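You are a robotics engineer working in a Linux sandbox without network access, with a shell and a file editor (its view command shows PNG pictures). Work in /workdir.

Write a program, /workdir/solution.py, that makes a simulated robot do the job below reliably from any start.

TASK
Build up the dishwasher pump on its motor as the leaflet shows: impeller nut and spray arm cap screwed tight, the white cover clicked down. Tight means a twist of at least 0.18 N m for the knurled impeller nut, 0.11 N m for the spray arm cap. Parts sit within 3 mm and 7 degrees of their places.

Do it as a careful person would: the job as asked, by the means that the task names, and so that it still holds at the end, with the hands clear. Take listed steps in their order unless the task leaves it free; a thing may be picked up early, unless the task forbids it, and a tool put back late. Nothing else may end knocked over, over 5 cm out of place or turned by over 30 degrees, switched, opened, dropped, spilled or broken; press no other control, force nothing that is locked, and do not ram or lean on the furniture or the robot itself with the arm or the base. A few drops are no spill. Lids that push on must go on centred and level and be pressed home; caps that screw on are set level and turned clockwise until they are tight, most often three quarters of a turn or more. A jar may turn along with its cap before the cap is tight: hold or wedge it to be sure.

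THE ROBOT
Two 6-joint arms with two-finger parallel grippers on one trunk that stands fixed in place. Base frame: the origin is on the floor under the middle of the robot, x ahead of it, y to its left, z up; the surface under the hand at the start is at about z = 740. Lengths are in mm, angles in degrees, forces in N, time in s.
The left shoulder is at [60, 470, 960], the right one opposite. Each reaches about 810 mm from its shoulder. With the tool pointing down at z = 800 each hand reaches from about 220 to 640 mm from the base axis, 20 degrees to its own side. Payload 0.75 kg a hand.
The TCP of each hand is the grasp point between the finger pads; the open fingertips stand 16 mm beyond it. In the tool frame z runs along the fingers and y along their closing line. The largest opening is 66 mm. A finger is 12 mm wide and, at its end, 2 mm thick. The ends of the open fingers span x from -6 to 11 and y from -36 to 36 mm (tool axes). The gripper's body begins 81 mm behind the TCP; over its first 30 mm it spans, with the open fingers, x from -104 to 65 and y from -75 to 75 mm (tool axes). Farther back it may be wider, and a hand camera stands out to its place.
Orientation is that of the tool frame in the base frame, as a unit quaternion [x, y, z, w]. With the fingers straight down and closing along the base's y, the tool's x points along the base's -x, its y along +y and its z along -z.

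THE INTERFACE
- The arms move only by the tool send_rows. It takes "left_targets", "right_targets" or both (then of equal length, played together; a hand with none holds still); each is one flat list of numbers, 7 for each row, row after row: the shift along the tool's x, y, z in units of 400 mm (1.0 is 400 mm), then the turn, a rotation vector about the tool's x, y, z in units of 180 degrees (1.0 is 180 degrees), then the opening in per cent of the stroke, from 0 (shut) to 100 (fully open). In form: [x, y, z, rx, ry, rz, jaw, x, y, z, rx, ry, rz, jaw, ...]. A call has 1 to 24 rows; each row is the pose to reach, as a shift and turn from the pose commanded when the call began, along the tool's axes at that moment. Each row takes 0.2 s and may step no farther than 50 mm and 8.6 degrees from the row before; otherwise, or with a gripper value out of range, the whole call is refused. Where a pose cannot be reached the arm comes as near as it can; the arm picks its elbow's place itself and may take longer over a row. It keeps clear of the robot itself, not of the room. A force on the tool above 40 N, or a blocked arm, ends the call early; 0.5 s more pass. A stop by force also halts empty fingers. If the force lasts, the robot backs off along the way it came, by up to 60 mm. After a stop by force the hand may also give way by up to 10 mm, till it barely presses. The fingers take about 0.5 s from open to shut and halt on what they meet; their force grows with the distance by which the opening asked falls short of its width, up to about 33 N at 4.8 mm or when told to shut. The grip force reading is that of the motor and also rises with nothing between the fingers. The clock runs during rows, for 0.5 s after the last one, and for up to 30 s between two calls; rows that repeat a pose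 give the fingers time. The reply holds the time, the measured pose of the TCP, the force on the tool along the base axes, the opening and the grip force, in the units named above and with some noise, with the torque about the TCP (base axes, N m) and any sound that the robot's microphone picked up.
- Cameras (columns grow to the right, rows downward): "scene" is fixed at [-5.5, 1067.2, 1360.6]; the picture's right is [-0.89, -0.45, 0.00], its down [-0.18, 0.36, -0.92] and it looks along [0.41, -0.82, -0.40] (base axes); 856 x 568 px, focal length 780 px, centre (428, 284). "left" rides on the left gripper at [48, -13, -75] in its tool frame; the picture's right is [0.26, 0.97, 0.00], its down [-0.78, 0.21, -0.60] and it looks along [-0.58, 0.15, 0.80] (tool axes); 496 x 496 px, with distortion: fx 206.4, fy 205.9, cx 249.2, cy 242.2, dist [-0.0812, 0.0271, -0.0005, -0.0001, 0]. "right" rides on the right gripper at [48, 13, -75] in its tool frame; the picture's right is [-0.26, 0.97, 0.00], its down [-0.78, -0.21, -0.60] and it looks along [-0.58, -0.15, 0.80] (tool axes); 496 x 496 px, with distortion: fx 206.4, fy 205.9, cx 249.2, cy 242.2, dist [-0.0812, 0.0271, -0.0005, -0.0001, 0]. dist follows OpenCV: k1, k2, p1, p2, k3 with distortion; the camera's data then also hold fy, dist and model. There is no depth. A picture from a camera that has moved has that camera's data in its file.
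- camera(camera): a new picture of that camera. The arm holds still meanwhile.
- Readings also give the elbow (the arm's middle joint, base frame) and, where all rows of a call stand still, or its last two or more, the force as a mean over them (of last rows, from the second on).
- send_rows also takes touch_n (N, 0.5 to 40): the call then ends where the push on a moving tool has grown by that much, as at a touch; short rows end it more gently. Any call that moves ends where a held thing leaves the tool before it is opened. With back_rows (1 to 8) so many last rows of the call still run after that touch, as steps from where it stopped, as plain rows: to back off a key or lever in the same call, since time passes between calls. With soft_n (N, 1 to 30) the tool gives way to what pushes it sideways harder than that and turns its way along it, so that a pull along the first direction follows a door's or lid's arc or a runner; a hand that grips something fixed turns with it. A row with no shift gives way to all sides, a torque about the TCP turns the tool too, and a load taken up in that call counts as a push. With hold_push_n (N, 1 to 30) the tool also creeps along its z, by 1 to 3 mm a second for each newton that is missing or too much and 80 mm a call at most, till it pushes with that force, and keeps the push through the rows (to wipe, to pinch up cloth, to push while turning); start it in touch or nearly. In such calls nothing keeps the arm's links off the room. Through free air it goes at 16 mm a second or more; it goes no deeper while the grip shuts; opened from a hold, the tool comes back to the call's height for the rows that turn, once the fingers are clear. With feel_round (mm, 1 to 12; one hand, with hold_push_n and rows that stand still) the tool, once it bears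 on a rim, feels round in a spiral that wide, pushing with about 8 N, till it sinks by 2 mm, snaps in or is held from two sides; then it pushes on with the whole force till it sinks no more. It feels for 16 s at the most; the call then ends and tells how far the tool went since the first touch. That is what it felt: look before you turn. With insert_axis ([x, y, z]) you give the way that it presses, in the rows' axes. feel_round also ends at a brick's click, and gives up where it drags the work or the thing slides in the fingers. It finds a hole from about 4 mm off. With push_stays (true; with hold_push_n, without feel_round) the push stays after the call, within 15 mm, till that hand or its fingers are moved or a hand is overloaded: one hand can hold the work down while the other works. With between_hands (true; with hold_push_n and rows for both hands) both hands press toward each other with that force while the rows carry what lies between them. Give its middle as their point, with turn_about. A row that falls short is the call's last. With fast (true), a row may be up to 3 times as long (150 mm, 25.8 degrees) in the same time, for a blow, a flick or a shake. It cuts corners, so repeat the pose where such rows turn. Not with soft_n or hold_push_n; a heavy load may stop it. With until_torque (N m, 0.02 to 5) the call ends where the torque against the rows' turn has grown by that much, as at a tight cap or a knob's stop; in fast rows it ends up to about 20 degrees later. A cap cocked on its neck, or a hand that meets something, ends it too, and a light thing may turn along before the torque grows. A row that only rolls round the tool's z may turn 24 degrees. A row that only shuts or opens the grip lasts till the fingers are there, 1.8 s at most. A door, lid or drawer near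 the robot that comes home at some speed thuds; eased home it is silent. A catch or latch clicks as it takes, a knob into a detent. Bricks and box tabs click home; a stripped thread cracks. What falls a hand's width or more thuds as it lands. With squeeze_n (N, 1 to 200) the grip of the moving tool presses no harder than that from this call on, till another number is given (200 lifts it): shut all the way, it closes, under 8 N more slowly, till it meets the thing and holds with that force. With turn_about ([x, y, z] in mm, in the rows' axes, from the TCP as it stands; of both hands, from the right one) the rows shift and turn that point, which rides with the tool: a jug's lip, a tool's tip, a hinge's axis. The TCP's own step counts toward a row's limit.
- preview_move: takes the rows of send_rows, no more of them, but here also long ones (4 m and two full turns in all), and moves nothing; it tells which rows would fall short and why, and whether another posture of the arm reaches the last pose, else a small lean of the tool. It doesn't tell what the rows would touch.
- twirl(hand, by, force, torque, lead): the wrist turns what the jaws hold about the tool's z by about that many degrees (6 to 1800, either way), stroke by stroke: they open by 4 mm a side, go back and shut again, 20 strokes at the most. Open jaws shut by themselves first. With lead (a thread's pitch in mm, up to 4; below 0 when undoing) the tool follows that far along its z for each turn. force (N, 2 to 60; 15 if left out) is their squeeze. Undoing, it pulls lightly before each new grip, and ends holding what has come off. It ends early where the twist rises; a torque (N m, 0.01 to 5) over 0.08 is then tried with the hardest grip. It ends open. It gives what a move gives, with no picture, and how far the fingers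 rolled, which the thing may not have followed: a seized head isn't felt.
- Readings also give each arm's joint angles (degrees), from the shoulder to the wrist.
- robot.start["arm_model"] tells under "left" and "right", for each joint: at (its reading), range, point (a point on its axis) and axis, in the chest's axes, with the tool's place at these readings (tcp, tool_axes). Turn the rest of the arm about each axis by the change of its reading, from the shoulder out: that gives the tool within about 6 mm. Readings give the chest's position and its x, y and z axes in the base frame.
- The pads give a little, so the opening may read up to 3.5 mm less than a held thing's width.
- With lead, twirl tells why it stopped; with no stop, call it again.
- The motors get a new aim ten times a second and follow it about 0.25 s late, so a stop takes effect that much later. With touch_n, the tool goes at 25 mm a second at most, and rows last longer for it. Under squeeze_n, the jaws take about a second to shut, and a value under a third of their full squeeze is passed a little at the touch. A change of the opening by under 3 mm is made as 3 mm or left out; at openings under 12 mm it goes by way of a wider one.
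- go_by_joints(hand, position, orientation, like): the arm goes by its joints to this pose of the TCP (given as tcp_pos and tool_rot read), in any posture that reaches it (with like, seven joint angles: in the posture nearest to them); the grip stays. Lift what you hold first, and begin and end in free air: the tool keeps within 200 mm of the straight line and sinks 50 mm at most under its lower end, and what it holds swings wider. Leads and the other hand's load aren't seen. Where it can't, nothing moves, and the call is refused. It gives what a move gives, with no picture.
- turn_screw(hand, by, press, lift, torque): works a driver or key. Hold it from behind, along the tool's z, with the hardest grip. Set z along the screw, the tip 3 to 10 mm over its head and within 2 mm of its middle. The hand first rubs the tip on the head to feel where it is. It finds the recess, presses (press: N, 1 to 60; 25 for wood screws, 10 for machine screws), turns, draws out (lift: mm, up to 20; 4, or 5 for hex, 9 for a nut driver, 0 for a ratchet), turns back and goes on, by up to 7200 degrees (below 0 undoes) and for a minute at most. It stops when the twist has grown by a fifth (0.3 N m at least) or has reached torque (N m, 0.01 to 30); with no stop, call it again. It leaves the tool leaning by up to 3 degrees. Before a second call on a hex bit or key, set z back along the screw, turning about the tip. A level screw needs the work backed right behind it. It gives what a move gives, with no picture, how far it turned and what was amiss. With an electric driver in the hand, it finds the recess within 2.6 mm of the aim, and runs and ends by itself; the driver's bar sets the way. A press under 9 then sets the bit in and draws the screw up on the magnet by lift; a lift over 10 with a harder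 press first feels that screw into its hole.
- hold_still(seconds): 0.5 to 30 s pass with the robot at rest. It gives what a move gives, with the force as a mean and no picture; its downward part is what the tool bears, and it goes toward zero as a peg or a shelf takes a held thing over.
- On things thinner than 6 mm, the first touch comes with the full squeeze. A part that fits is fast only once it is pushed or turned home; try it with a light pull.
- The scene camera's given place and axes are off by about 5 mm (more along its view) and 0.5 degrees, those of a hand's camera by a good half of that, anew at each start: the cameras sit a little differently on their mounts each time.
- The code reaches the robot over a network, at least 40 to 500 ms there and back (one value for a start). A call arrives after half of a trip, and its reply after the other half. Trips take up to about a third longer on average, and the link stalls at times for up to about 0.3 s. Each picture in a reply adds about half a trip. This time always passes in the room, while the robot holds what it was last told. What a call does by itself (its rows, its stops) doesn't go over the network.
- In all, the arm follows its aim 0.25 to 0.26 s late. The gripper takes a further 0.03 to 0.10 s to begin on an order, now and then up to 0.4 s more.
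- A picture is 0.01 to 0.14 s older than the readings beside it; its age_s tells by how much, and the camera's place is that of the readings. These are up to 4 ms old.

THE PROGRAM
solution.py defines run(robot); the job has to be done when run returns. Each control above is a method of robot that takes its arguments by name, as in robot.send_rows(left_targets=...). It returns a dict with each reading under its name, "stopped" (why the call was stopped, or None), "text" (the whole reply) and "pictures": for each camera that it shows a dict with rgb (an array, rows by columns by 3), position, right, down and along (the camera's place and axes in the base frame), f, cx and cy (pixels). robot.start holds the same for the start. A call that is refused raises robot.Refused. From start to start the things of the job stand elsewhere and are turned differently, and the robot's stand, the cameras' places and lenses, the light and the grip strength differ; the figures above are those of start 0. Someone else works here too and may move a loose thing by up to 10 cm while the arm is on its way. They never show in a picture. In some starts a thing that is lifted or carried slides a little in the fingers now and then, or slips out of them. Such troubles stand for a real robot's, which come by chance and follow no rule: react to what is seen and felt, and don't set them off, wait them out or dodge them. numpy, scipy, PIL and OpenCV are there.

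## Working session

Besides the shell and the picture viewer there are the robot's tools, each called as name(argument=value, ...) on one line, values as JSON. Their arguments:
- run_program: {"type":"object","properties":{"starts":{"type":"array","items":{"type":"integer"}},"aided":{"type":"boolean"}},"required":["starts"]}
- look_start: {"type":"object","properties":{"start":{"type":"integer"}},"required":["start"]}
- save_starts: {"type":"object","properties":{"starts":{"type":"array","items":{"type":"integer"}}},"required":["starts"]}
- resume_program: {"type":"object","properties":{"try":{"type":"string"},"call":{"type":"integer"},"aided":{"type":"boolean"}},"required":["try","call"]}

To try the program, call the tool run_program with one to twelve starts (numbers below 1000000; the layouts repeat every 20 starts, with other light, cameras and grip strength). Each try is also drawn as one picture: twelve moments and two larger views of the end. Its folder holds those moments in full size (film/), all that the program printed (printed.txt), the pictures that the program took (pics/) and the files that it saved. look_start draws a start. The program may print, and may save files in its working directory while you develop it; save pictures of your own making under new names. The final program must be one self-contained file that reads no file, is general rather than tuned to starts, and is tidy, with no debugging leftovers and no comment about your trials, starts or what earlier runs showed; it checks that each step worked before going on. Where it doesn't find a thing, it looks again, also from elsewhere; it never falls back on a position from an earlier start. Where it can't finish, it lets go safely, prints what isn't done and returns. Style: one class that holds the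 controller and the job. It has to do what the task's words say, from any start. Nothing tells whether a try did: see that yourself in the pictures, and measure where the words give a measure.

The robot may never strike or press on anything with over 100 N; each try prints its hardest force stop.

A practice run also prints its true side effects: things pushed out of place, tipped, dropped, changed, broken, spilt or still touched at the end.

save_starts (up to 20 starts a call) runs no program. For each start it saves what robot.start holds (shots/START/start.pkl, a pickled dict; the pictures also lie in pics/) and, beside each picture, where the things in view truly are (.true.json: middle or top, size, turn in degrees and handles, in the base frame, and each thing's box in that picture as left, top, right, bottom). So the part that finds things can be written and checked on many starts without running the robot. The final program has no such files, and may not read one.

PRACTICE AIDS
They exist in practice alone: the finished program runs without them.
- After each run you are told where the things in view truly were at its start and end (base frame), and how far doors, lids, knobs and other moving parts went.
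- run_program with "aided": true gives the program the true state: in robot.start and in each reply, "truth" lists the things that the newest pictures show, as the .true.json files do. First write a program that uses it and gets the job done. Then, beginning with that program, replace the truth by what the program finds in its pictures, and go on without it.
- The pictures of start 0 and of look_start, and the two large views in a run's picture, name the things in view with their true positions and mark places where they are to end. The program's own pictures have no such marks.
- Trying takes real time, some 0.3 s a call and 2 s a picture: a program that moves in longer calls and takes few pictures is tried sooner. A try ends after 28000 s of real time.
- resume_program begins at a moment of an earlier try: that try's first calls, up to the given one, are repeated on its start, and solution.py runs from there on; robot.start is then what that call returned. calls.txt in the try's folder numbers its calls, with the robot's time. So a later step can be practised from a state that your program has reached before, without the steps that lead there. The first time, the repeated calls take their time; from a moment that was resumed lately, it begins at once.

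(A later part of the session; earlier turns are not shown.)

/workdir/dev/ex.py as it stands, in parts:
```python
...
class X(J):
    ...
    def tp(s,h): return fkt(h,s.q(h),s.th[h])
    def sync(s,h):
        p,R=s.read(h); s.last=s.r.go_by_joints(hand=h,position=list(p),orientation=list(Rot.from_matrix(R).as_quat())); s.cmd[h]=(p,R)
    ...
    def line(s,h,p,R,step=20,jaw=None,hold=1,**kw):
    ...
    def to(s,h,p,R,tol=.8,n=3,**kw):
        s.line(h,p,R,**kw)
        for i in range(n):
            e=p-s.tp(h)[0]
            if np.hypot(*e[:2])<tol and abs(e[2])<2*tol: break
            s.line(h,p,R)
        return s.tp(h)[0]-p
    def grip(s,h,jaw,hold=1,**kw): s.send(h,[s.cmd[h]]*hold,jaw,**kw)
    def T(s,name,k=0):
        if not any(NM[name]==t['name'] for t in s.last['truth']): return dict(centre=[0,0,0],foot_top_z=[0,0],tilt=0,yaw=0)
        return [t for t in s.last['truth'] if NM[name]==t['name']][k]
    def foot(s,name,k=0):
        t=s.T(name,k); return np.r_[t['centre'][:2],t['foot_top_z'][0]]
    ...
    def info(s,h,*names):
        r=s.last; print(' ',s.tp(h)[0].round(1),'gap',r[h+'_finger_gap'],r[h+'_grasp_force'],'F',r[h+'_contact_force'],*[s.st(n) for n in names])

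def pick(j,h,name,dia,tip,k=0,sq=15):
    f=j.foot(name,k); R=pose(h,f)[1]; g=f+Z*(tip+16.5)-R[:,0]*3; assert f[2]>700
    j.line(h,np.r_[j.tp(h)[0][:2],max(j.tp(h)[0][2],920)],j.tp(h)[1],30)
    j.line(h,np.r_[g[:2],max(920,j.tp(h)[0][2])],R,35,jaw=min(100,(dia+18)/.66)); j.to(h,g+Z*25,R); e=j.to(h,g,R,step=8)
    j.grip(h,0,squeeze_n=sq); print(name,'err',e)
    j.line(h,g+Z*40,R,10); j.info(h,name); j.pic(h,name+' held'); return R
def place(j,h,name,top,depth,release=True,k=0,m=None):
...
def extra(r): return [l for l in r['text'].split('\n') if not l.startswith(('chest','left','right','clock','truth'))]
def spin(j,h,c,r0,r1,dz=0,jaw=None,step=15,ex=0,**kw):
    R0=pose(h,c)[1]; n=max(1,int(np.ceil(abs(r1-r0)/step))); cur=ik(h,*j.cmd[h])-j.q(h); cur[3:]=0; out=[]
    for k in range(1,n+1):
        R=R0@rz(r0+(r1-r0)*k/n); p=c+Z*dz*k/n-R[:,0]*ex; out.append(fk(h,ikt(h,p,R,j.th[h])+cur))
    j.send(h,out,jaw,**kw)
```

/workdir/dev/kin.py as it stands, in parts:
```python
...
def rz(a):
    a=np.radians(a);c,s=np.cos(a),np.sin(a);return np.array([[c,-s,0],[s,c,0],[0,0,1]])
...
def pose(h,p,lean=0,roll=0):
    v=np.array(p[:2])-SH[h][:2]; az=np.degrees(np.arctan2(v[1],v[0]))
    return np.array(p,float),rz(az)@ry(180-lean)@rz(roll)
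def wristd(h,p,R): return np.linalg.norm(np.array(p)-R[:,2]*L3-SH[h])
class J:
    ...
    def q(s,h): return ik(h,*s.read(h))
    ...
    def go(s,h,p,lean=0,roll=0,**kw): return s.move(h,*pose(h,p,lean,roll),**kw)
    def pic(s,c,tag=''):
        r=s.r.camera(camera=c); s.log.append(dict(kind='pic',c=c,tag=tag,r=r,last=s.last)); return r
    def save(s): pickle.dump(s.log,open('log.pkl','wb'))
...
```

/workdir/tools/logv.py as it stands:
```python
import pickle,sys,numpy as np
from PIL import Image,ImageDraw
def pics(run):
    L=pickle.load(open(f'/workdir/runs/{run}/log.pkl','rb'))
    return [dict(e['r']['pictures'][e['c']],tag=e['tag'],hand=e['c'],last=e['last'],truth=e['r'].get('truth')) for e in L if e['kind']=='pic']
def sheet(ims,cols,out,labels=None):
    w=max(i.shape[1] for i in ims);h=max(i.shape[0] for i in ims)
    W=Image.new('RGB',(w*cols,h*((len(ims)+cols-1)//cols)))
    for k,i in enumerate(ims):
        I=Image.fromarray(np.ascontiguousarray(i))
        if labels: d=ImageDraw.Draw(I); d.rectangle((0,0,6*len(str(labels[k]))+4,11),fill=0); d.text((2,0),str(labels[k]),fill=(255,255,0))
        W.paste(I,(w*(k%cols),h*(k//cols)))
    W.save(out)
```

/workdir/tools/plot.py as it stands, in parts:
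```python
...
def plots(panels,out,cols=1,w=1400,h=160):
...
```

```bash
cd /workdir; python - <<'E'
import sys; sys.path.insert(0,'/workdir/tools');sys.path.insert(0,'/workdir/dev')
from plot import *; from kin import *
def jac(h,q):
    p,R=fk(h,q); J=np.zeros((6,6))
    for i in range(6):
        a,A=fk(h,q+np.eye(6)[i]*1e-3); J[:3,i]=(a-p)/1e-3*180/np.pi/1000; J[3:,i]=Rot.from_matrix(A@R.T).as_rotvec(degrees=True)/1e-3
    return J
D=[];T=[]
for run in('010_start8','011_start8'):
  for e in pickle.load(open(f'/workdir/runs/{run}/log.pkl','rb')):
    if e['kind']!='move' or e['h']!='left' or e['r']['stopped']: continue
    h='left';r=e['r']; q=ik(h,np.array(r[h+'_tcp_pos']),Rot.from_quat(r[h+'_tool_rot']).as_matrix()); d=ik(h,*e['cmd'])-q
    if abs(d).max()>6: continue
    D.append(d); T.append(-jac(h,q).T@np.r_[r[h+'_contact_force'],r[h+'_wrist_torque']])
D=np.array(D);T=np.array(T)
P=[]
for k in range(6):
    o=np.argsort(D[:,k]); P.append((f'q{k+1}',[(D[o,k],T[o,k])])); print(k,np.polyfit(D[:,k],T[:,k],1),np.corrcoef(D[:,k],T[:,k])[0,1])
plots(P,'/workdir/tmp/a.png',3,480,300)
E
```

```text
0 [0.24 0.03] 0.14305020302421861
1 [0.2  0.15] 0.27921918147926145
2 [ 0.56 -0.19] 0.4060469296973648
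3 [0.01 0.01] 0.04480961330111308
4 [-0.25  0.03] -0.140347416384832
5 [0.01 0.  ] 0.12835769463357216
```

View /workdir/tmp/a.png

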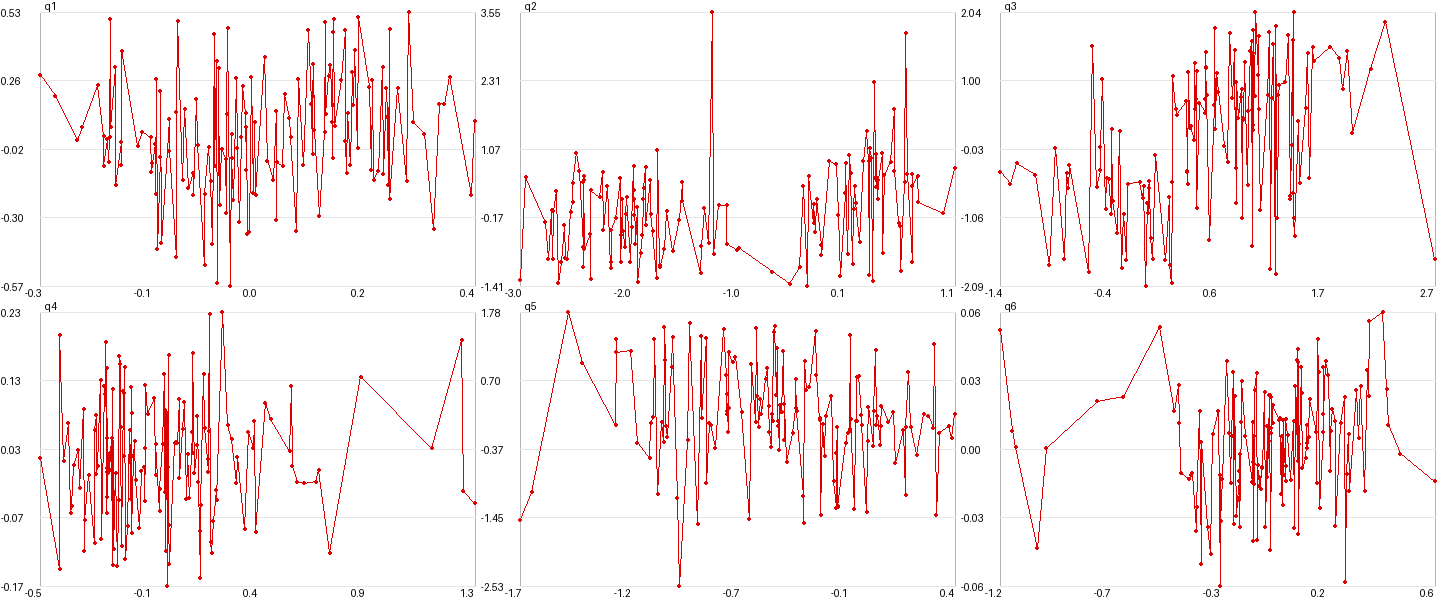

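```bash
cd /workdir; cat > solution.py <<'E'
import sys; sys.path.insert(0,'/workdir/dev')
from ex import *
def run(robot):
    j=X(robot); h='left'; j.jaw[h]=0; j.sync(h); j.info(h,'nut')
    try:
      j.grip(h,55,3); m=j.foot('motor'); R0=pose(h,m)[1]
      j.line(h,j.tp(h)[0]+Z*15,R0); r=0
      for i in range(9):
        c=np.r_[m[:2],j.foot('nut')[2]+19.5]; assert c[2]>860
        spin(j,h,j.tp(h)[0],r,-130,step=8); j.to(h,c,R0@rz(-130),step=5); j.grip(h,0,squeeze_n=20)
        rows=sum([[0,0,0,0,0,a/180,0] for a in np.arange(1,14)*20],[])
        j.last=robot.send_rows(left_targets=rows,hold_push_n=3,until_torque=.25)
        print(j.last[h+'_wrist_torque'],j.q(h)[5].round(),extra(j.last)); j.info(h,'nut'); r=j.q(h)[5]
        st=j.last['stopped']; j.sync(h)
        j.grip(h,60,3); j.line(h,j.tp(h)[0]+Z*4,j.tp(h)[1])
        if st: break
      j.info(h,'nut','blue','motor')
    finally: j.save()
E
```

```text
(no output)
```

resume_program(try="010_start8", call=147, aided=true)

```text
start 8: the program ran to its end; ended at 380 s after 99 calls; force stops 0; side effects: none; picture: runs/012_start8/film.png
truly, at the start (base frame, mm): dishwasher pump motor middle [372.0, 11.0, 801.0], turned -97.0 degrees; shaft seal middle [321.0, 179.0, 748.0], turned -92.0 degrees; green drain impeller middle [391.0, 270.0, 758.0], turned -63.0 degrees; pump plate middle [366.0, 398.0, 750.0], turned -50.0 degrees; brass washer middle [391.0, 177.0, 748.0], turned -92.0 degrees; blue wash impeller middle [476.0, 205.0, 754.0], turned -92.0 degrees; mesh filter middle [510.0, 354.0, 766.0], turned -92.0 degrees; red bearing ring middle [373.0, -165.0, 748.0], turned -91.0 degrees; red bearing ring middle [322.0, -278.0, 748.0], turned 25.0 degrees; spray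 arm middle [399.0, -351.0, 753.0], turned -1.0 degrees; knurled impeller nut middle [556.0, 203.0, 750.0], turned -92.0 degrees; pump cover middle [482.0, -208.0, 795.0], turned -91.0 degrees; spray arm cap middle [292.0, -204.0, 757.0], turned -91.0 degrees; spray arm tray middle [401.0, -266.0, 746.0], turned -91.0 degrees; wide pump tray middle [439.0, 291.0, 746.0], turned -92.0 degrees; pump leaflet middle [720.0, -2.0, 873.0], turned -90.0 degrees
truly, at the end (base frame, mm): dishwasher pump motor middle [372.0, 10.0, 801.0], turned -96.0 degrees; pump plate middle [372.0, 10.0, 816.0], turned -91.0 degrees; blue wash impeller middle [372.0, 11.0, 842.0], turned -100.0 degrees; mesh filter middle [510.0, 354.0, 766.0], turned -92.0 degrees; red bearing ring middle [373.0, -165.0, 748.0], turned -91.0 degrees; red bearing ring middle [322.0, -278.0, 748.0], turned 25.0 degrees; spray arm middle [399.0, -351.0, 753.0], turned -1.0 degrees; knurled impeller nut middle [372.0, 10.0, 858.0], turned 157.0 degrees; pump cover middle [482.0, -208.0, 795.0], turned -91.0 degrees; spray arm cap middle [292.0, -204.0, 757.0], turned -91.0 degrees; wide pump tray middle [439.0, 291.0, 746.0], turned -92.0 degrees; spray arm tray middle [401.0, -266.0, 746.0], turned -91.0 degrees; pump leaflet middle [720.0, -2.0, 873.0], turned -90.0 degrees; ginger tin middle [385.0, -735.0, 778.0], turned -95.0 degrees; nutmeg tin middle [465.0, -735.0, 778.0], turned -84.0 degrees
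  [374.1   8.2 881.4] gap 25.0 14.1 F [0.8, -0.1, 9.7] nut [372.0, 11.0] z[859.0, 871.0] tilt0 yaw-119.0
[0.25, 0.18, 0.05] 129.0 []
  [371.1  11.4 876.7] gap 24.3 17.8 F [-2.3, 3.2, 6.9] nut [372.0, 11.0] z[859.0, 871.0] tilt0 yaw-20.0
[0.21, 0.13, 0.04] 128.0 []
  [372.6  11.6 875.1] gap 25.0 18.1 F [-1.2, 2.8, 8.3] nut [372.0, 11.0] z[858.0, 870.0] tilt0 yaw80.0
[0.19, 0.09, 0.03] 129.0 []
  [372.2  11.5 878.3] gap 24.3 17.9 F [-0.8, 0.9, 7.6] nut [372.0, 11.0] z[857.0, 869.0] tilt0 yaw-171.0
[0.05, 0.09, 0.02] 128.0 []
  [370.9  11.  874.5] gap 24.6 17.2 F [-4.6, 5.0, 4.0] nut [372.0, 11.0] z[856.0, 868.0] tilt0 yaw-79.0
[0.08, 0.04, 0.05] 128.0 []
  [370.   11.7 871.6] gap 25.1 17.8 F [-4.0, 3.6, 7.3] nut [372.0, 11.0] z[855.0, 867.0] tilt0 yaw21.0
[0.06, 0.09, 0.05] 128.0 []
  [370.6  11.3 873.2] gap 24.6 17.0 F [-5.5, 7.7, 5.7] nut [372.0, 11.0] z[854.0, 866.0] tilt0 yaw129.0
[0.3, 0.18, 0.06] 128.0 []
  [372.2  11.4 873. ] gap 24.5 16.7 F [-2.1, 3.8, 7.3] nut [372.0, 11.0] z[853.0, 865.0] tilt0 yaw-140.0
[0.05, 0.14, 0.05] 128.0 []
  [371.8  11.5 873.8] gap 25.0 18.2 F [-1.5, 0.4, 1.2] nut [372.0, 11.0] z[852.0, 864.0] tilt0 yaw-40.0
[-0.01, -0.03, -0.19] 45.0 ['stopped in row 11 (left hand): the torque grew by the amount asked; the commanded pose is now the measured one']
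  [373.2  16.  870.3] gap 24.2 15.9 F [-4.7, 10.4, -0.5] nut [372.0, 10.0] z[852.0, 864.0] tilt0 yaw157.0
  [371.6  18.2 866.7] gap 39.8 0.2 F [0.9, 0.1, -0.7] nut [372.0, 10.0] z[852.0, 864.0] tilt0 yaw157.0 blue [372.0, 11.0] z[832.0, 852.0] tilt0 yaw-100.0 motor [372.0, 10.0] z[740.0, 863.0] tilt0 yaw-96.0
```

```bash
cd /workdir; tail -2 runs/012_start8/calls.txt
cat > solution.py <<'E'
import sys; sys.path.insert(0,'/workdir/dev')
from ex import *
def run(robot):
    j=X(robot); h='left'; j.jaw[h]=60; j.sync(h)
    try:
      m=j.foot('motor'); R0=pose(h,m)[1]
      j.line(h,j.tp(h)[0]+Z*15,j.tp(h)[1])
      for tq in (.15,.2,.25,.3,.4,.5,.7,1):
        m=j.foot('motor');c=np.r_[m[:2],j.foot('nut')[2]+19.5]; assert c[2]>860
        j.to(h,c-R0[:,0]*0,R0,step=5); j.grip(h,0,squeeze_n=200); j.info(h,'nut','motor')
        rows=sum([[0,0,0,0,0,a/180,0] for a in np.arange(1,21)*2],[])
        j.last=robot.send_rows(left_targets=rows,until_torque=tq)
        print(tq,j.last[h+'_wrist_torque'],j.q(h)[5].round(),str(extra(j.last))[:100]); j.info(h,'nut','motor'); j.sync(h)
        j.grip(h,60,3); j.line(h,j.tp(h)[0]+Z*4,j.tp(h)[1])
    finally: j.save()
E
```

```text
245 378.8 s send_rows
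246 379.9 s send_rows
```

resume_program(try="012_start8", call=246, aided=true)

```text
start 8: the program ran to its end; ended at 497 s after 71 calls; force stops 0; side effects: none; picture: runs/013_start8/film.png
truly, at the start (base frame, mm): dishwasher pump motor middle [372.0, 11.0, 801.0], turned -97.0 degrees; shaft seal middle [321.0, 179.0, 748.0], turned -92.0 degrees; green drain impeller middle [391.0, 270.0, 758.0], turned -63.0 degrees; pump plate middle [366.0, 398.0, 750.0], turned -50.0 degrees; brass washer middle [391.0, 177.0, 748.0], turned -92.0 degrees; blue wash impeller middle [476.0, 205.0, 754.0], turned -92.0 degrees; mesh filter middle [510.0, 354.0, 766.0], turned -92.0 degrees; red bearing ring middle [373.0, -165.0, 748.0], turned -91.0 degrees; red bearing ring middle [322.0, -278.0, 748.0], turned 25.0 degrees; spray arm middle [399.0, -351.0, 753.0], turned -1.0 degrees; knurled impeller nut middle [556.0, 203.0, 750.0], turned -92.0 degrees; pump cover middle [482.0, -208.0, 795.0], turned -91.0 degrees; spray arm cap middle [292.0, -204.0, 757.0], turned -91.0 degrees; spray arm tray middle [401.0, -266.0, 746.0], turned -91.0 degrees; wide pump tray middle [439.0, 291.0, 746.0], turned -92.0 degrees; pump leaflet middle [720.0, -2.0, 873.0], turned -90.0 degrees
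truly, at the end (base frame, mm): dishwasher pump motor middle [384.0, 8.0, 801.0], turned -112.0 degrees; pump plate middle [383.0, 8.0, 816.0], turned -107.0 degrees; blue wash impeller middle [384.0, 8.0, 842.0], turned -123.0 degrees; mesh filter middle [510.0, 354.0, 766.0], turned -92.0 degrees; red bearing ring middle [373.0, -165.0, 748.0], turned -91.0 degrees; red bearing ring middle [322.0, -278.0, 748.0], turned 25.0 degrees; spray arm middle [399.0, -351.0, 753.0], turned -1.0 degrees; knurled impeller nut middle [384.0, 8.0, 858.0], turned 130.0 degrees; pump cover middle [482.0, -208.0, 795.0], turned -91.0 degrees; spray arm cap middle [292.0, -204.0, 757.0], turned -91.0 degrees; wide pump tray middle [439.0, 291.0, 746.0], turned -92.0 degrees; spray arm tray middle [401.0, -266.0, 746.0], turned -91.0 degrees; pump leaflet middle [720.0, -2.0, 873.0], turned -90.0 degrees; ginger tin middle [385.0, -735.0, 778.0], turned -95.0 degrees; nutmeg tin middle [465.0, -735.0, 778.0], turned -84.0 degrees
in row 8 (left hand): the torque grew by the amount asked; the commanded pose is now the m
  [372.3   9.5 872.5] gap 24.3 31.1 F [1.6, -1.6, 1.2] nut [372.0, 10.0] z[852.0, 864.0] tilt0 yaw156.0 motor [372.0, 10.0] z[740.0, 863.0] tilt0 yaw-97.0
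  [371.2  11.4 861.2] gap 24.8 31.4 F [-3.3, 5.9, -0.4] nut [372.0, 10.0] z[852.0, 864.0] tilt0 yaw156.0 motor [372.0, 10.0] z[740.0, 863.0] tilt0 yaw-97.0
0.25 [-0.08, 0.03, -0.18] 14.0 ['stopped in row 9 (left hand): the torque grew by the amount asked; the commanded pose is now the m
  [371.3  12.  861.3] gap 24.2 30.7 F [-1.8, 3.2, -1.4] nut [372.0, 10.0] z[852.0, 864.0] tilt0 yaw156.0 motor [372.0, 10.0] z[740.0, 863.0] tilt0 yaw-97.0
  [372.4   9.5 871.2] gap 25.0 31.2 F [0.2, 0.4, -2.3] nut [372.0, 10.0] z[852.0, 864.0] tilt0 yaw156.0 motor [372.0, 10.0] z[740.0, 863.0] tilt0 yaw-97.0
0.3 [-0.02, 0.0, -0.05] 14.0 ['stopped in row 9 (left hand): the torque grew by the amount asked; the commanded pose is now the m
  [372.2  10.2 871.5] gap 24.2 31.2 F [0.2, -1.1, 1.4] nut [372.0, 10.0] z[852.0, 864.0] tilt0 yaw155.0 motor [372.0, 10.0] z[740.0, 863.0] tilt0 yaw-97.0
  [371.3  10.7 869.5] gap 25.0 30.5 F [-0.7, 1.8, -4.6] nut [372.0, 10.0] z[852.0, 864.0] tilt0 yaw155.0 motor [372.0, 10.0] z[740.0, 863.0] tilt0 yaw-97.0
0.4 [0.03, 0.1, 0.14] 38.0 []
  [373.3  12.6 871.1] gap 24.3 30.5 F [-0.3, 4.0, -0.6] nut [373.0, 10.0] z[852.0, 864.0] tilt0 yaw148.0 motor [373.0, 10.0] z[740.0, 863.0] tilt0 yaw-100.0
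  [373.    9.8 870.6] gap 24.6 31.3 F [1.1, -3.5, -0.7] nut [373.0, 10.0] z[852.0, 864.0] tilt0 yaw148.0 motor [373.0, 10.0] z[740.0, 863.0] tilt0 yaw-101.0
0.5 [-0.04, 0.17, 0.31] 37.0 []
  [374.3  11.7 871.7] gap 24.6 31.1 F [-3.3, 3.2, -0.9] nut [374.0, 10.0] z[852.0, 864.0] tilt0 yaw144.0 motor [374.0, 10.0] z[740.0, 863.0] tilt0 yaw-102.0
  [373.7  10.2 872. ] gap 24.3 30.7 F [0.8, -1.5, 0.2] nut [374.0, 10.0] z[852.0, 864.0] tilt0 yaw144.0 motor [374.0, 10.0] z[740.0, 863.0] tilt0 yaw-102.0
0.7 [0.06, -0.12, 0.12] 39.0 []
  [378.9  18.1 872.6] gap 19.8 30.2 F [-1.7, 11.0, 0.1] nut [378.0, 8.0] z[852.0, 864.0] tilt0 yaw138.0 motor [378.0, 9.0] z[740.0, 864.0] tilt0 yaw-106.0
  [380.9   7.9 871. ] gap 24.3 31.1 F [-3.3, 7.2, 0.0] nut [381.0, 8.0] z[852.0, 864.0] tilt0 yaw135.0 motor [381.0, 8.0] z[740.0, 863.0] tilt0 yaw-109.0
1 [0.15, -0.04, 0.41] 39.0 []
  [384.3  12.9 870.6] gap 23.8 30.8 F [-3.5, 9.7, 7.7] nut [384.0, 8.0] z[852.0, 864.0] tilt0 yaw130.0 motor [384.0, 8.0] z[740.0, 863.0] tilt0 yaw-112.0
```

```bash
cd /workdir
cat > solution.py <<'E'
import sys; sys.path.insert(0,'/workdir/dev')
from ex import *
def run(robot):
    j=X(robot); h='left'; j.jaw[h]=60; j.sync(h); j.sync('right')
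    try:
      j.line(h,j.tp(h)[0]+Z*60,j.tp(h)[1])
      f=np.array([510,354,744.]); R=pose(h,f)[1]; g=f+Z*(45-16+16.5)+R[:,1]*63.2-R[:,0]*3
      j.line(h,g+Z*110,R,jaw=40); j.to(h,g+Z*35,R); j.pic(h,'filter before'); j.to(h,g,R,step=8); j.grip(h,0,squeeze_n=15); j.info(h,'filter')
      j.line(h,g+Z*50,R,10); j.pic(h,'filter held'); j.info(h,'filter'); j.line(h,g+Z*160,R,20)
      m=np.array([372,10,740.]); off=R.T@(j.tp(h)[0]-j.foot('filter')); R=pose(h,m)[1]; j.line(h,m+Z*150+R@off,R,25); j.pic(h,'filter over'); j.info(h,'filter')
      for z in(100,75,62,58):
        t=j.T('filter'); off=j.tp(h)[0]-np.array(t['centre'])+Z*22.5; j.to(h,m+Z*z+off,R,step=10,n=1); j.info(h,'filter')
        if z in(75,58): j.pic(h,'filter near')
      for z in(50,44):
        j.line(h,m+Z*z+off,R,step=4); j.info(h,'filter')
      j.grip(h,22,3); j.info(h,'filter','motor'); j.line(h,j.tp(h)[0]+Z*60,R); j.pic(h,'filter done'); j.line(h,*pose(h,[330,400,1000],10),step=30)
      h='right'; j.line(h,*pose(h,[400,-250,950]),step=30); j.pic(h,'look')
      f=j.foot('cover'); R=pose(h,f)[1]; g=f+Z*(80+16.5)-R[:,0]*3
      j.line(h,g+Z*60,R,jaw=70); j.to(h,g+Z*30,R); j.pic(h,'cover before'); j.to(h,g,R,step=8); j.grip(h,0,squeeze_n=25); j.line(h,g+Z*60,R,10); j.info(h,'cover'); j.pic(h,'cover held')
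      j.line(h,g+Z*150,R); off=R.T@(j.tp(h)[0]-j.foot('cover')); R=pose(h,m)[1]; j.line(h,m+Z*145+R@off,R,25); j.pic(h,'cover over'); j.info(h,'cover')
      for z in(115,95,85):
        t=j.T('cover'); off=j.tp(h)[0]-np.array(t['centre'])+Z*51; j.to(h,m+Z*z+off,R,step=10,n=1); j.info(h,'cover')
      j.pic(h,'cover near')
      for z in(78,72,66,58,50,40,30):
        j.line(h,m+Z*z+off,R,step=3,hold=3); j.info(h,'cover'); 
        if len(extra(j.last)): print(extra(j.last))
    finally: j.save()
E
```

```text
(no output)
```

resume_program(try="012_start8", call=246, aided=true)

```text
start 8: the program crashed; ended at 470 s after 63 calls; force stops 1, the hardest at 41 N; side effects: washer cover is still touched; picture: runs/014_start8/film.png
truly, at the start (base frame, mm): dishwasher pump motor middle [372.0, 11.0, 801.0], turned -97.0 degrees; shaft seal middle [321.0, 179.0, 748.0], turned -92.0 degrees; green drain impeller middle [391.0, 270.0, 758.0], turned -63.0 degrees; pump plate middle [366.0, 398.0, 750.0], turned -50.0 degrees; brass washer middle [391.0, 177.0, 748.0], turned -92.0 degrees; blue wash impeller middle [476.0, 205.0, 754.0], turned -92.0 degrees; mesh filter middle [510.0, 354.0, 766.0], turned -92.0 degrees; red bearing ring middle [373.0, -165.0, 748.0], turned -91.0 degrees; red bearing ring middle [322.0, -278.0, 748.0], turned 25.0 degrees; spray arm middle [399.0, -351.0, 753.0], turned -1.0 degrees; knurled impeller nut middle [556.0, 203.0, 750.0], turned -92.0 degrees; pump cover middle [482.0, -208.0, 795.0], turned -91.0 degrees; spray arm cap middle [292.0, -204.0, 757.0], turned -91.0 degrees; spray arm tray middle [401.0, -266.0, 746.0], turned -91.0 degrees; wide pump tray middle [439.0, 291.0, 746.0],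 turned -92.0 degrees; pump leaflet middle [720.0, -2.0, 873.0], turned -90.0 degrees
truly, at the end (base frame, mm): dishwasher pump motor middle [372.0, 10.0, 801.0], turned -97.0 degrees; pump plate middle [372.0, 10.0, 816.0], turned -91.0 degrees; blue wash impeller middle [372.0, 11.0, 842.0], turned -100.0 degrees; mesh filter middle [371.0, 10.0, 809.0], turned -131.0 degrees; red bearing ring middle [373.0, -165.0, 748.0], turned -91.0 degrees; red bearing ring middle [322.0, -278.0, 748.0], turned 25.0 degrees; spray arm middle [399.0, -351.0, 753.0], turned -1.0 degrees; knurled impeller nut middle [372.0, 10.0, 858.0], turned 157.0 degrees; pump cover middle [372.0, 10.0, 865.0], turned -67.0 degrees; spray arm cap middle [292.0, -204.0, 757.0], turned -91.0 degrees; wide pump tray middle [439.0, 291.0, 746.0], turned -92.0 degrees; spray arm tray middle [401.0, -266.0, 746.0], turned -91.0 degrees; pump leaflet middle [720.0, -2.0, 873.0], turned -90.0 degrees; swivel spout middle [650.0, 555.0, 792.0], turned -90.0 degrees; spout rest middle [653.0, 555.0, 763.0], turned -90.0 degrees
tilt1 yaw-132.0
  [423.9  45.8 833.3] gap 2.9 16.8 F [6.6, -5.4, -1.2] filter [371.0, 11.0] z[786.0, 832.0] tilt0 yaw-130.0
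  [424.7  43.4 834.2] gap 2.9 16.1 F [4.8, -5.8, -0.6] filter [371.0, 10.0] z[786.0, 833.0] tilt1 yaw-131.0
  [425.1  43.6 833.1] gap 2.9 16.8 F [4.8, -4.5, 5.8] filter [371.0, 10.0] z[786.0, 831.0] tilt0 yaw-131.0
  [425.2  43.5 833.1] gap 14.7 0.0 F [-0.5, -0.3, 0.2] filter [371.0, 10.0] z[786.0, 831.0] tilt0 yaw-131.0 motor [372.0, 10.0] z[740.0, 863.0] tilt0 yaw-96.0
  [ 483.2 -208.1  894.9] gap 25.0 23.5 F [0.7, -0.4, -3.2] cover [477.0, -212.0] z[794.0, 899.0] tilt1 yaw-92.0
  [367.4   2.5 968.6] gap 25.0 23.5 F [0.3, -1.2, -1.6] cover [363.0, -1.0] z[867.0, 972.0] tilt2 yaw-67.0
  [373.1   7.1 933. ] gap 25.0 23.5 F [0.7, 1.7, -2.0] cover [370.0, 4.0] z[830.0, 939.0] tilt3 yaw-67.0
  [374.2  11.2 927.9] gap 25.0 23.2 F [-0.4, 0.5, -3.1] cover [369.0, 5.0] z[824.0, 931.0] tilt2 yaw-67.0
  [375.6  14.  918.8] gap 25.0 23.7 F [0.0, -0.5, -1.1] cover [371.0, 8.0] z[817.0, 920.0] tilt0 yaw-67.0
  [378.3  17.1 923.5] gap 25.0 23.6 F [1.7, 1.7, -0.3] cover [374.0, 13.0] z[821.0, 926.0] tilt1 yaw-67.0
  [377.5  16.6 920.5] gap 25.0 23.2 F [1.4, 0.5, 5.0] cover [373.0, 12.0] z[819.0, 921.0] tilt0 yaw-67.0
  [377.2  16.6 916.2] gap 25.0 23.5 F [-2.8, -4.4, 16.4] cover [372.0, 11.0] z[814.0, 918.0] tilt1 yaw-67.0
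SND  1.0, 0.0001], [-0.0003, -0.0001, 1.0]]|heard: snap
  [377.6  16.9 906.9] gap 25.0 23.7 F [-4.1, -7.0, 20.6] cover [372.0, 10.0] z[814.0, 916.0] tilt0 yaw-67.0
['heard: snap']
  [377.8  17.3 898.4] gap 25.0 24.0 F [0.8, 1.4, 25.7] cover [372.0, 10.0] z[814.0, 916.0] tilt0 yaw-67.0
STOP stopped in row 7 (right hand): the force on the tool passed its limit at 41 N (the readings are from after the stop); the commanded pose is now the measured one
Traceback (most recent call last):
  File "solution.py", line 25, in run
    j.line(h,m+Z*z+off,R,step=3,hold=3); j.info(h,'cover');
    ~~~~~~^^^^^^^^^^^^^^^^^^^^^^^^^^^^^
  File "/workdir/dev/ex.py", line 43, in line
    s.send(h,full+[full[-1]]*hold,jaw,**kw)
    ~~~~~~^^^^^^^^^^^^^^^^^^^^^^^^^^^^^^^^^
  File "/workdir/dev/ex.py", line 26, in send
    if 'limit' in s.last['stopped']: raise RuntimeError
                                     ^^^^^^^^^^^^^^^^^^
RuntimeError
```

```bash
cd /workdir; head -9 runs/014_start8/printed.txt; tail -5 runs/014_start8/calls.txt; python - <<'E'
import sys; sys.path.insert(0,'/workdir/tools');sys.path.insert(0,'/workdir/dev')
from logv import *; import cv2
P=[p for p in pics('014_start8') if p['tag']!='look']
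sheet([cv2.resize(p['rgb'][::-1,::-1],(330,330),interpolation=cv2.INTER_AREA) for p in P],5,'/workdir/tmp/a.png',[p['tag'] for p in P])
E
```

```text
  [529.5 414.3 791.1] gap 2.6 31.6 F [0.0, 0.3, -0.4] filter [511.0, 354.0] z[744.0, 789.0] tilt0 yaw-91.0
  [526.5 414.1 836.6] gap 2.9 15.6 F [-1.0, 0.3, -2.4] filter [508.0, 354.0] z[789.0, 836.0] tilt1 yaw-91.0
  [425.2  44.6 926.4] gap 2.9 16.1 F [-6.1, 7.1, -2.2] filter [370.0, 13.0] z[875.0, 926.0] tilt2 yaw-132.0
  [426.7  42.6 883.7] gap 2.9 15.9 F [0.8, -2.0, -1.1] filter [372.0, 10.0] z[834.0, 882.0] tilt1 yaw-132.0
  [425.3  44.6 849.3] gap 2.9 16.1 F [1.7, -2.7, -1.9] filter [371.0, 13.0] z[799.0, 849.0] tilt2 yaw-132.0
  [425.9  41.8 850. ] gap 2.9 15.7 F [4.5, -6.2, -0.7] filter [372.0, 9.0] z[801.0, 848.0] tilt1 yaw-132.0
  [423.9  45.8 833.3] gap 2.9 16.8 F [6.6, -5.4, -1.2] filter [371.0, 11.0] z[786.0, 832.0] tilt0 yaw-130.0
  [424.7  43.4 834.2] gap 2.9 16.1 F [4.8, -5.8, -0.6] filter [371.0, 10.0] z[786.0, 833.0] tilt1 yaw-131.0
  [425.1  43.6 833.1] gap 2.9 16.8 F [4.8, -4.5, 5.8] filter [371.0, 10.0] z[786.0, 831.0] tilt0 yaw-131.0
305 460.6 s send_rows
306 462.9 s send_rows
307 465.4 s send_rows
308 467.9 s send_rows
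309 470.0 s send_rows
```

View /workdir/tmp/a.png

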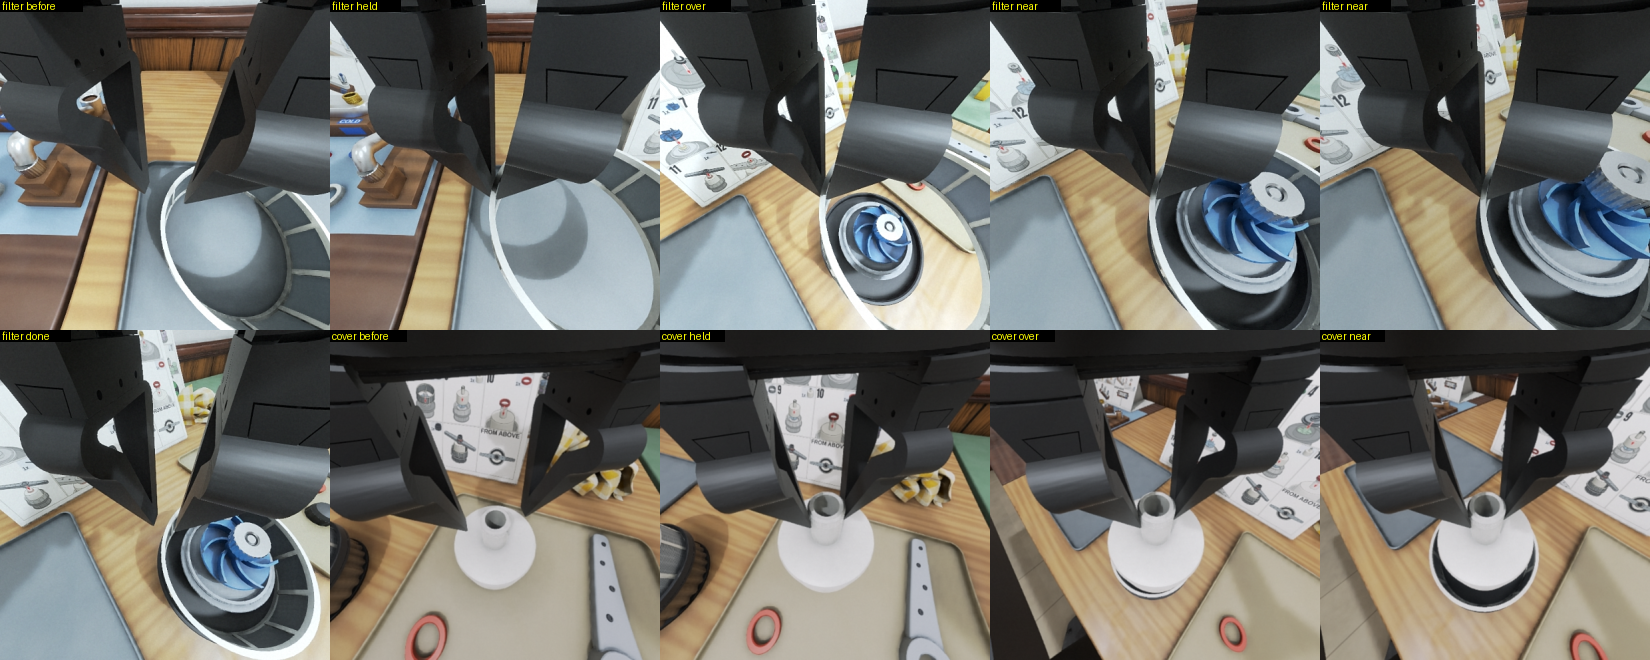

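```bash
cd /workdir
cat > solution.py <<'E'
import sys; sys.path.insert(0,'/workdir/dev')
from ex import *
def run(robot):
    j=X(robot); h='right'; j.jaw[h]=0; j.sync(h); j.sync('left')
    try:
      j.grip(h,65,3); j.line(h,j.tp(h)[0]+Z*70,j.tp(h)[1]); j.pic(h,'cover done');j.pic('scene'); j.info(h,'cover'); m=np.array([372,10,740.])
      def ringk(x): return int(np.argmin([np.linalg.norm(j.foot('ring',k)-x) for k in range(2)]))
      pick(j,h,'ring',40,1.5,0); place(j,h,'ring',916,(10,),k=0,m=m); j.pic('scene')
      print([j.st('ring',k) for k in range(2)])
      f=j.foot('arm'); R=pose(h,f)[1]; az=np.degrees(np.arctan2(f[1]+470,f[0]-60)); R=R@rz(az-j.T('arm')['yaw']); g=f+Z*(5+16.5)-R[:,0]*3
      j.line(h,g+Z*200,R,jaw=100); j.to(h,g+Z*30,R); j.pic(h,'arm before'); j.to(h,g,R,step=8); j.grip(h,0,squeeze_n=20); j.line(h,g+Z*60,R,10); j.info(h,'arm'); j.pic(h,'arm held')
      place(j,h,'arm',916,(8,20),m=m); j.pic('scene')
      k=ringk(np.array([322,-278,744])); j.line(h,j.tp(h)[0]+Z*20,j.tp(h)[1]); pick(j,h,'ring',40,1.5,k); place(j,h,'ring',916,(10,),k=k,m=m); j.pic('scene'); print([j.st('ring',k) for k in range(2)])
      pick(j,h,'cap',40,7); place(j,h,'cap',916,(4,8,12,16),False,m=m)
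    finally: j.save()
E
```

```text
(no output)
```

resume_program(try="014_start8", call=307, aided=true)

```text
start 8: the program ran to its end; ended at 629 s after 121 calls; force stops 0; side effects: washer cap is still touched; picture: runs/015_start8/film.png
truly, at the start (base frame, mm): dishwasher pump motor middle [372.0, 11.0, 801.0], turned -97.0 degrees; shaft seal middle [321.0, 179.0, 748.0], turned -92.0 degrees; green drain impeller middle [391.0, 270.0, 758.0], turned -63.0 degrees; pump plate middle [366.0, 398.0, 750.0], turned -50.0 degrees; brass washer middle [391.0, 177.0, 748.0], turned -92.0 degrees; blue wash impeller middle [476.0, 205.0, 754.0], turned -92.0 degrees; mesh filter middle [510.0, 354.0, 766.0], turned -92.0 degrees; red bearing ring middle [373.0, -165.0, 748.0], turned -91.0 degrees; red bearing ring middle [322.0, -278.0, 748.0], turned 25.0 degrees; spray arm middle [399.0, -351.0, 753.0], turned -1.0 degrees; knurled impeller nut middle [556.0, 203.0, 750.0], turned -92.0 degrees; pump cover middle [482.0, -208.0, 795.0], turned -91.0 degrees; spray arm cap middle [292.0, -204.0, 757.0], turned -91.0 degrees; spray arm tray middle [401.0, -266.0, 746.0], turned -91.0 degrees; wide pump tray middle [439.0, 291.0, 746.0], turned -92.0 degrees; pump leaflet middle [720.0, -2.0, 873.0], turned -90.0 degrees
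truly, at the end (base frame, mm): dishwasher pump motor middle [372.0, 11.0, 801.0], turned -96.0 degrees; pump plate middle [372.0, 11.0, 816.0], turned -90.0 degrees; blue wash impeller middle [372.0, 11.0, 842.0], turned -100.0 degrees; mesh filter middle [371.0, 10.0, 808.0], turned -131.0 degrees; red bearing ring middle [373.0, 11.0, 877.0], turned -71.0 degrees; red bearing ring middle [391.0, -80.0, 744.0], turned -71.0 degrees; spray arm middle [373.0, 11.0, 890.0], turned 62.0 degrees; knurled impeller nut middle [372.0, 11.0, 858.0], turned 157.0 degrees; pump cover middle [373.0, 11.0, 866.0], turned -59.0 degrees; spray arm cap middle [373.0, 11.0, 927.0], turned -78.0 degrees; wide pump tray middle [439.0, 291.0, 746.0], turned -92.0 degrees; spray arm tray middle [411.0, -261.0, 746.0], turned -92.0 degrees; pump leaflet middle [720.0, -2.0, 873.0], turned -90.0 degrees; swivel spout middle [650.0, 555.0, 792.0], turned -90.0 degrees; spout rest middle [653.0, 555.0, 763.0], turned -90.0 degrees
  [369.8   3.8 978. ] gap 42.9 0.1 F [-1.3, -2.1, 1.0] cover [372.0, 10.0] z[814.0, 916.0] tilt0 yaw-67.0
ring err [ 0.06  0.73 -0.03]
  [ 372.3 -165.5  795.9] gap 38.1 15.7 F [0.0, 0.1, -2.1] ring [372.0, -165.0] z[777.0, 786.0] tilt1 yaw-91.0
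  [371.4   6.9 939.3] gap 38.1 15.5 F [3.4, 4.8, 3.9] ring [371.0, 8.0] z[907.0, 947.0] tilt36 yaw-72.0
  [370.9   6.9 934. ] gap 49.9 0.1 F [3.4, 5.9, 0.9] ring [370.0, 7.0] z[893.0, 935.0] tilt38 yaw-68.0 motor [372.0, 10.0] z[740.0, 863.0] tilt0 yaw-97.0
['ring [370.0, 7.0] z[893.0, 935.0] tilt38 yaw-68.0', 'ring [326.0, -275.0] z[744.0, 752.0] tilt0 yaw25.0']
  [ 401.8 -348.6  824.4] gap 49.4 18.1 F [-0.7, -0.1, -3.2] arm [398.0, -349.0] z[802.0, 821.0] tilt0 yaw-2.0
SND 0.0], [0.0, 1.0, 0.0], [0.0, 0.0, 1.0]]|heard: pop
  [378.4  17.7 975.1] gap 49.3 18.1 F [1.3, 2.5, -1.7] arm [376.0, 16.0] z[883.0, 1040.0] tilt28 yaw53.0
  [373.1   8.8 932.9] gap 49.4 17.8 F [1.4, 4.3, 10.7] arm [370.0, 6.0] z[845.0, 993.0] tilt26 yaw53.0
  [373.8   8.6 931.3] gap 61.3 0.0 F [-0.8, -0.4, 0.6] arm [370.0, 7.0] z[847.0, 992.0] tilt25 yaw53.0 motor [372.0, 10.0] z[740.0, 863.0] tilt0 yaw-97.0
ring err [-0.05  0.11  0.01]
  [ 327.9 -275.5  799.3] gap 38.1 14.6 F [-0.5, -0.8, -2.7] ring [372.0, 10.0] z[873.0, 881.0] tilt0 yaw-77.0
  [373.2   8.4 947.3] gap 38.1 15.1 F [-1.8, -2.1, 16.3] ring [376.0, 15.0] z[873.0, 885.0] tilt5 yaw-76.0
  [373.8   8.8 942.5] gap 50.6 2.0 F [0.3, -0.6, 5.5] ring [372.0, 13.0] z[873.0, 883.0] tilt2 yaw-73.0 motor [372.0, 11.0] z[740.0, 863.0] tilt0 yaw-96.0
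['ring [372.0, 11.0] z[873.0, 881.0] tilt0 yaw-73.0', 'ring [391.0, -80.0] z[740.0, 748.0] tilt0 yaw-71.0']
cap err [ 0.26  0.12 -0.21]
  [ 305.7 -195.4  806.8] gap 38.7 13.8 F [-0.5, -0.3, -2.1] cap [303.0, -199.0] z[783.0, 810.0] tilt0 yaw-92.0
  [374.2  10.5 935.5] gap 38.1 14.8 F [-3.4, -5.3, -2.4] cap [370.0, 7.0] z[915.0, 945.0] tilt3 yaw-78.0
  [375.3  12.4 932.9] gap 38.1 15.4 F [-1.4, -3.6, 5.0] cap [372.0, 10.0] z[914.0, 941.0] tilt0 yaw-78.0
  [375.6  12.5 932.4] gap 38.1 15.7 F [0.8, 2.7, 19.6] cap [372.0, 10.0] z[914.0, 941.0] tilt0 yaw-78.0
  [376.6  13.3 929.5] gap 38.1 15.6 F [-2.1, -2.1, 20.0] cap [373.0, 11.0] z[913.0, 941.0] tilt1 yaw-78.0
```

```bash
cd /workdir
cat > dev/lay.py <<'E'
import json,glob,numpy as np
def layout(s):
    seen={}
    for f in glob.glob(f'/workdir/shots/{s}/pics/*.true.json'):
        d=json.load(open(f))
        for t in (d if isinstance(d,list) else d.get('things',d)): seen[(t['name'],tuple(t['centre']))]=t
    return list(seen.values())
E
python - <<'E'
import sys; sys.path.insert(0,'/workdir/dev')
from lay import *; from ex import *
def lean(h,p,lim=590):
    for a in range(0,60):
        if wristd(h,*pose(h,p,a))<lim: return a
for s in range(20):
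    L=layout(s); g=lambda n:[t for t in L if t['name']==NM.get(n,n)]
    m=g('motor')[0]['centre']; a=g('wide pump tray'); b=g('spray arm tray')
    A=a[0]['centre'] if a else [0,0]; B=b[0]['centre'] if b else [0,0]
    xs=min(t['centre'][0] for t in L if t['name'] in NM.values())
    out=f"{s:2} m {m[0]:.0f},{m[1]:4.0f} trays {A[0]:.0f},{A[1]-165:4.0f},{a[0]['yaw'] if a else 0:.0f} {B[0]:.0f},{B[1]+165:4.0f},{b[0]['yaw'] if b else 0:.0f} minx {xs:.0f} lean here L{lean('left',[m[0],m[1],900])} R{lean('right',[m[0],m[1],960])} front L{lean('left',[xs,m[1],900])} R{lean('right',[xs,m[1],960])} |"
    for n in('seal','green','plate','washer','blue','nut','filter','cover','ring','arm','cap'):
        for t in g(n):
            h='left' if t['centre'][1]>m[1] else 'right'; c=t['centre']; out+=f" {n[:2]}{np.hypot(c[0]-60,c[1]-SH[h][1]):.0f}"
    print(out)
E
```

```text
 0 m 613, -53 trays 525,  57,-90 530,-184,-89 minx 410 lean here LNone R39 front L16 R0 | se504 gr458 pl413 wa555 bl605 nu673 fi574 co579 ri491 ri421 ar473 ca401
 1 m 593,  70 trays 525, 157,-90 521, -71,-97 minx 409 lean here L27 RNone front L0 R25 | se438 gr404 pl395 wa496 bl556 nu630 fi541 co616 ri557 ri418 ar475 ca472
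 2 m 407,  -7 trays 408,  99,-96 417,-125,-87 minx 282 lean here L5 R7 front L0 R0 | se381 gr323 pl265 wa431 bl480 nu550 fi449 co498 ri425 ri390 ar374 ca338
 3 m 474,  49 trays 425, 157,-90 425, -62,-90 minx 308 lean here L5 R30 front L0 R6 | se363 gr304 pl286 wa414 bl467 nu538 fi443 co538 ri479 ri366 ar398 ca396
 4 m 585, 112 trays 532, 221,-90 526, -20,-88 minx 414 lean here L18 RNone front L0 R35 | se407 gr386 pl396 wa470 bl538 nu615 fi569 co645 ri579 ri534 ar509 ca492
 5 m 461, -49 trays 480,  66,-90 459,-184,-91 minx 350 lean here L24 R8 front L7 R0 | se467 gr417 pl354 wa516 bl563 nu629 fi533 co513 ri432 ri368 ar400 ca343
 6 m 444,  47 trays 433, 171,-90 411, -74,-87 minx 298 lean here L0 R25 front L0 R4 | se359 gr340 pl268 wa412 bl467 nu539 fi440 co519 ri456 ri374 ar384 ca372
 7 m 484,  35 trays 440, 124,-89 418, -76,-92 minx 310 lean here L10 R29 front L0 R3 | se399 gr366 pl283 wa448 bl497 nu566 fi480 co525 ri467 ri395 ar383 ca385
 8 m 372,  11 trays 439, 126,-92 401,-101,-91 minx 292 lean here L0 R6 front L0 R0 | se391 gr387 pl314 wa442 bl493 nu563 fi465 co497 ri437 ri325 ar359 ca353
 9 m 505, -94 trays 481,  15,-90 468,-227,-88 minx 357 lean here L43 R8 front L19 R0 | se506 gr457 pl378 wa552 bl593 nu658 fi535 co507 ri415 ri354 ar411 ca326
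10 m 508, -41 trays 491,  60,-90 0, 165,0 minx 377 lean here L31 R18 front L8 R0 | se480 gr459 pl381 wa529 bl575 nu643 fi533 co547 ri469 ri433 ar429 ca381
11 m 530,-111 trays 477,   1,-90 479,-231,-90 minx 362 lean here L54 R11 front L23 R0 | se516 gr498 pl376 wa560 bl600 nu663 fi541 co517 ri427 ri332 ar418 ca337
12 m 424, -51 trays 482,  67,-89 0, 165,0 minx 351 lean here L18 R0 front L7 R0 | se471 gr398 pl370 wa519 bl565 nu631 fi544 co547 ri465 ri322 ar439 ca376
13 m 527, -56 trays 537,  74,-91 525,-162,-90 minx 415 lean here L38 R20 front L18 R0 | se497 gr455 pl399 wa551 bl605 nu675 fi573 co582 ri498 ri409 ar469 ca409
14 m 544,  40 trays 484, 172,-89 453, -83,-88 minx 342 lean here L21 R42 front L0 R8 | se399 gr362 pl339 wa455 bl514 nu587 fi500 co551 ri482 ri421 ar398 ca397
15 m 496,  43 trays 414, 141,-91 400, -61,-88 minx 288 lean here L11 R33 front L0 R2 | se366 gr309 pl281 wa415 bl465 nu535 fi435 co519 ri459 ri354 ar379 ca376
16 m 459,  42 trays 475, 157,-90 470, -65,-91 minx 360 lean here L4 R26 front L0 R11 | se399 gr402 pl316 wa454 bl511 nu584 fi492 co575 ri511 ri417 ar437 ca426
17 m 473,   7 trays 429, 101,-89 411,-114,-86 minx 297 lean here L14 R21 front L0 R0 | se411 gr387 pl321 wa458 bl502 nu568 fi459 co498 ri427 ri406 ar378 ca340
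18 m 433, -90 trays 475,   7,-90 457,-208,-91 minx 348 lean here L29 R0 front L16 R0 | se510 gr482 pl380 wa554 bl595 nu658 fi552 co503 ri418 ri370 ar398 ca329
19 m 450,  45 trays 475, 157,-90 473, -59,-88 minx 345 lean here L2 R26 front L0 R10 | se399 gr341 pl313 wa454 bl511 nu584 fi474 co580 ri513 ri376 ar446 ca426
```

```bash
cd /workdir; cat > solution.py <<'E'
import sys; sys.path.insert(0,'/workdir/dev')
from ex import *
def run(robot):
    j=X(robot); h='left'; j.sync(h); j.sync('right')
    j.go('right',[300,-420,1000],20)
    try:
      m=j.foot('motor'); R=pose(h,m,30)[1]; g=m+Z*78-R@[3,0,12]
      j.line(h,g+Z*100,R,jaw=45); j.to(h,g+Z*20,R); j.to(h,g,R,step=8); j.grip(h,0,squeeze_n=200); j.info(h,'motor')
      for d in([40,0],[80,0],[140,0],[140,20],[100,20],[70,0]):
        t=m+np.r_[d,0]; R=pose(h,t,30)[1]; j.line(h,t+Z*77-R@[3,0,12],R,step=6); j.info(h,'motor')
      j.sync(h); j.grip(h,45,3); j.line(h,j.tp(h)[0]+Z*70,R); j.info(h,'motor')
      for tn in (1,1,1.5,1.5,2,2,3,3):
        p=j.tp(h)[0]; R=pose(h,[330,60,800])[1]; j.line(h,np.array([330,60,900.]),R); j.line(h,np.array([330,60,870.]),R); j.line(h,np.array([330,60,840.]),R,step=1.5,touch_n=tn); print(tn,j.tp(h)[0][2].round(1))
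      for tn in (1,2,3,5):
        j.line(h,np.array([330,60,790.]),R,jaw=0); j.line(h,np.array([330,60,766.]),R); j.line(h,np.array([330,60,740.]),R,step=1.5,touch_n=tn); print(tn,j.tp(h)[0][2].round(1),j.last[h+'_contact_force'])
      j.line(h,np.array([330,60,900.]),R)
    finally: j.save()
E
```

```text
(no output)
```

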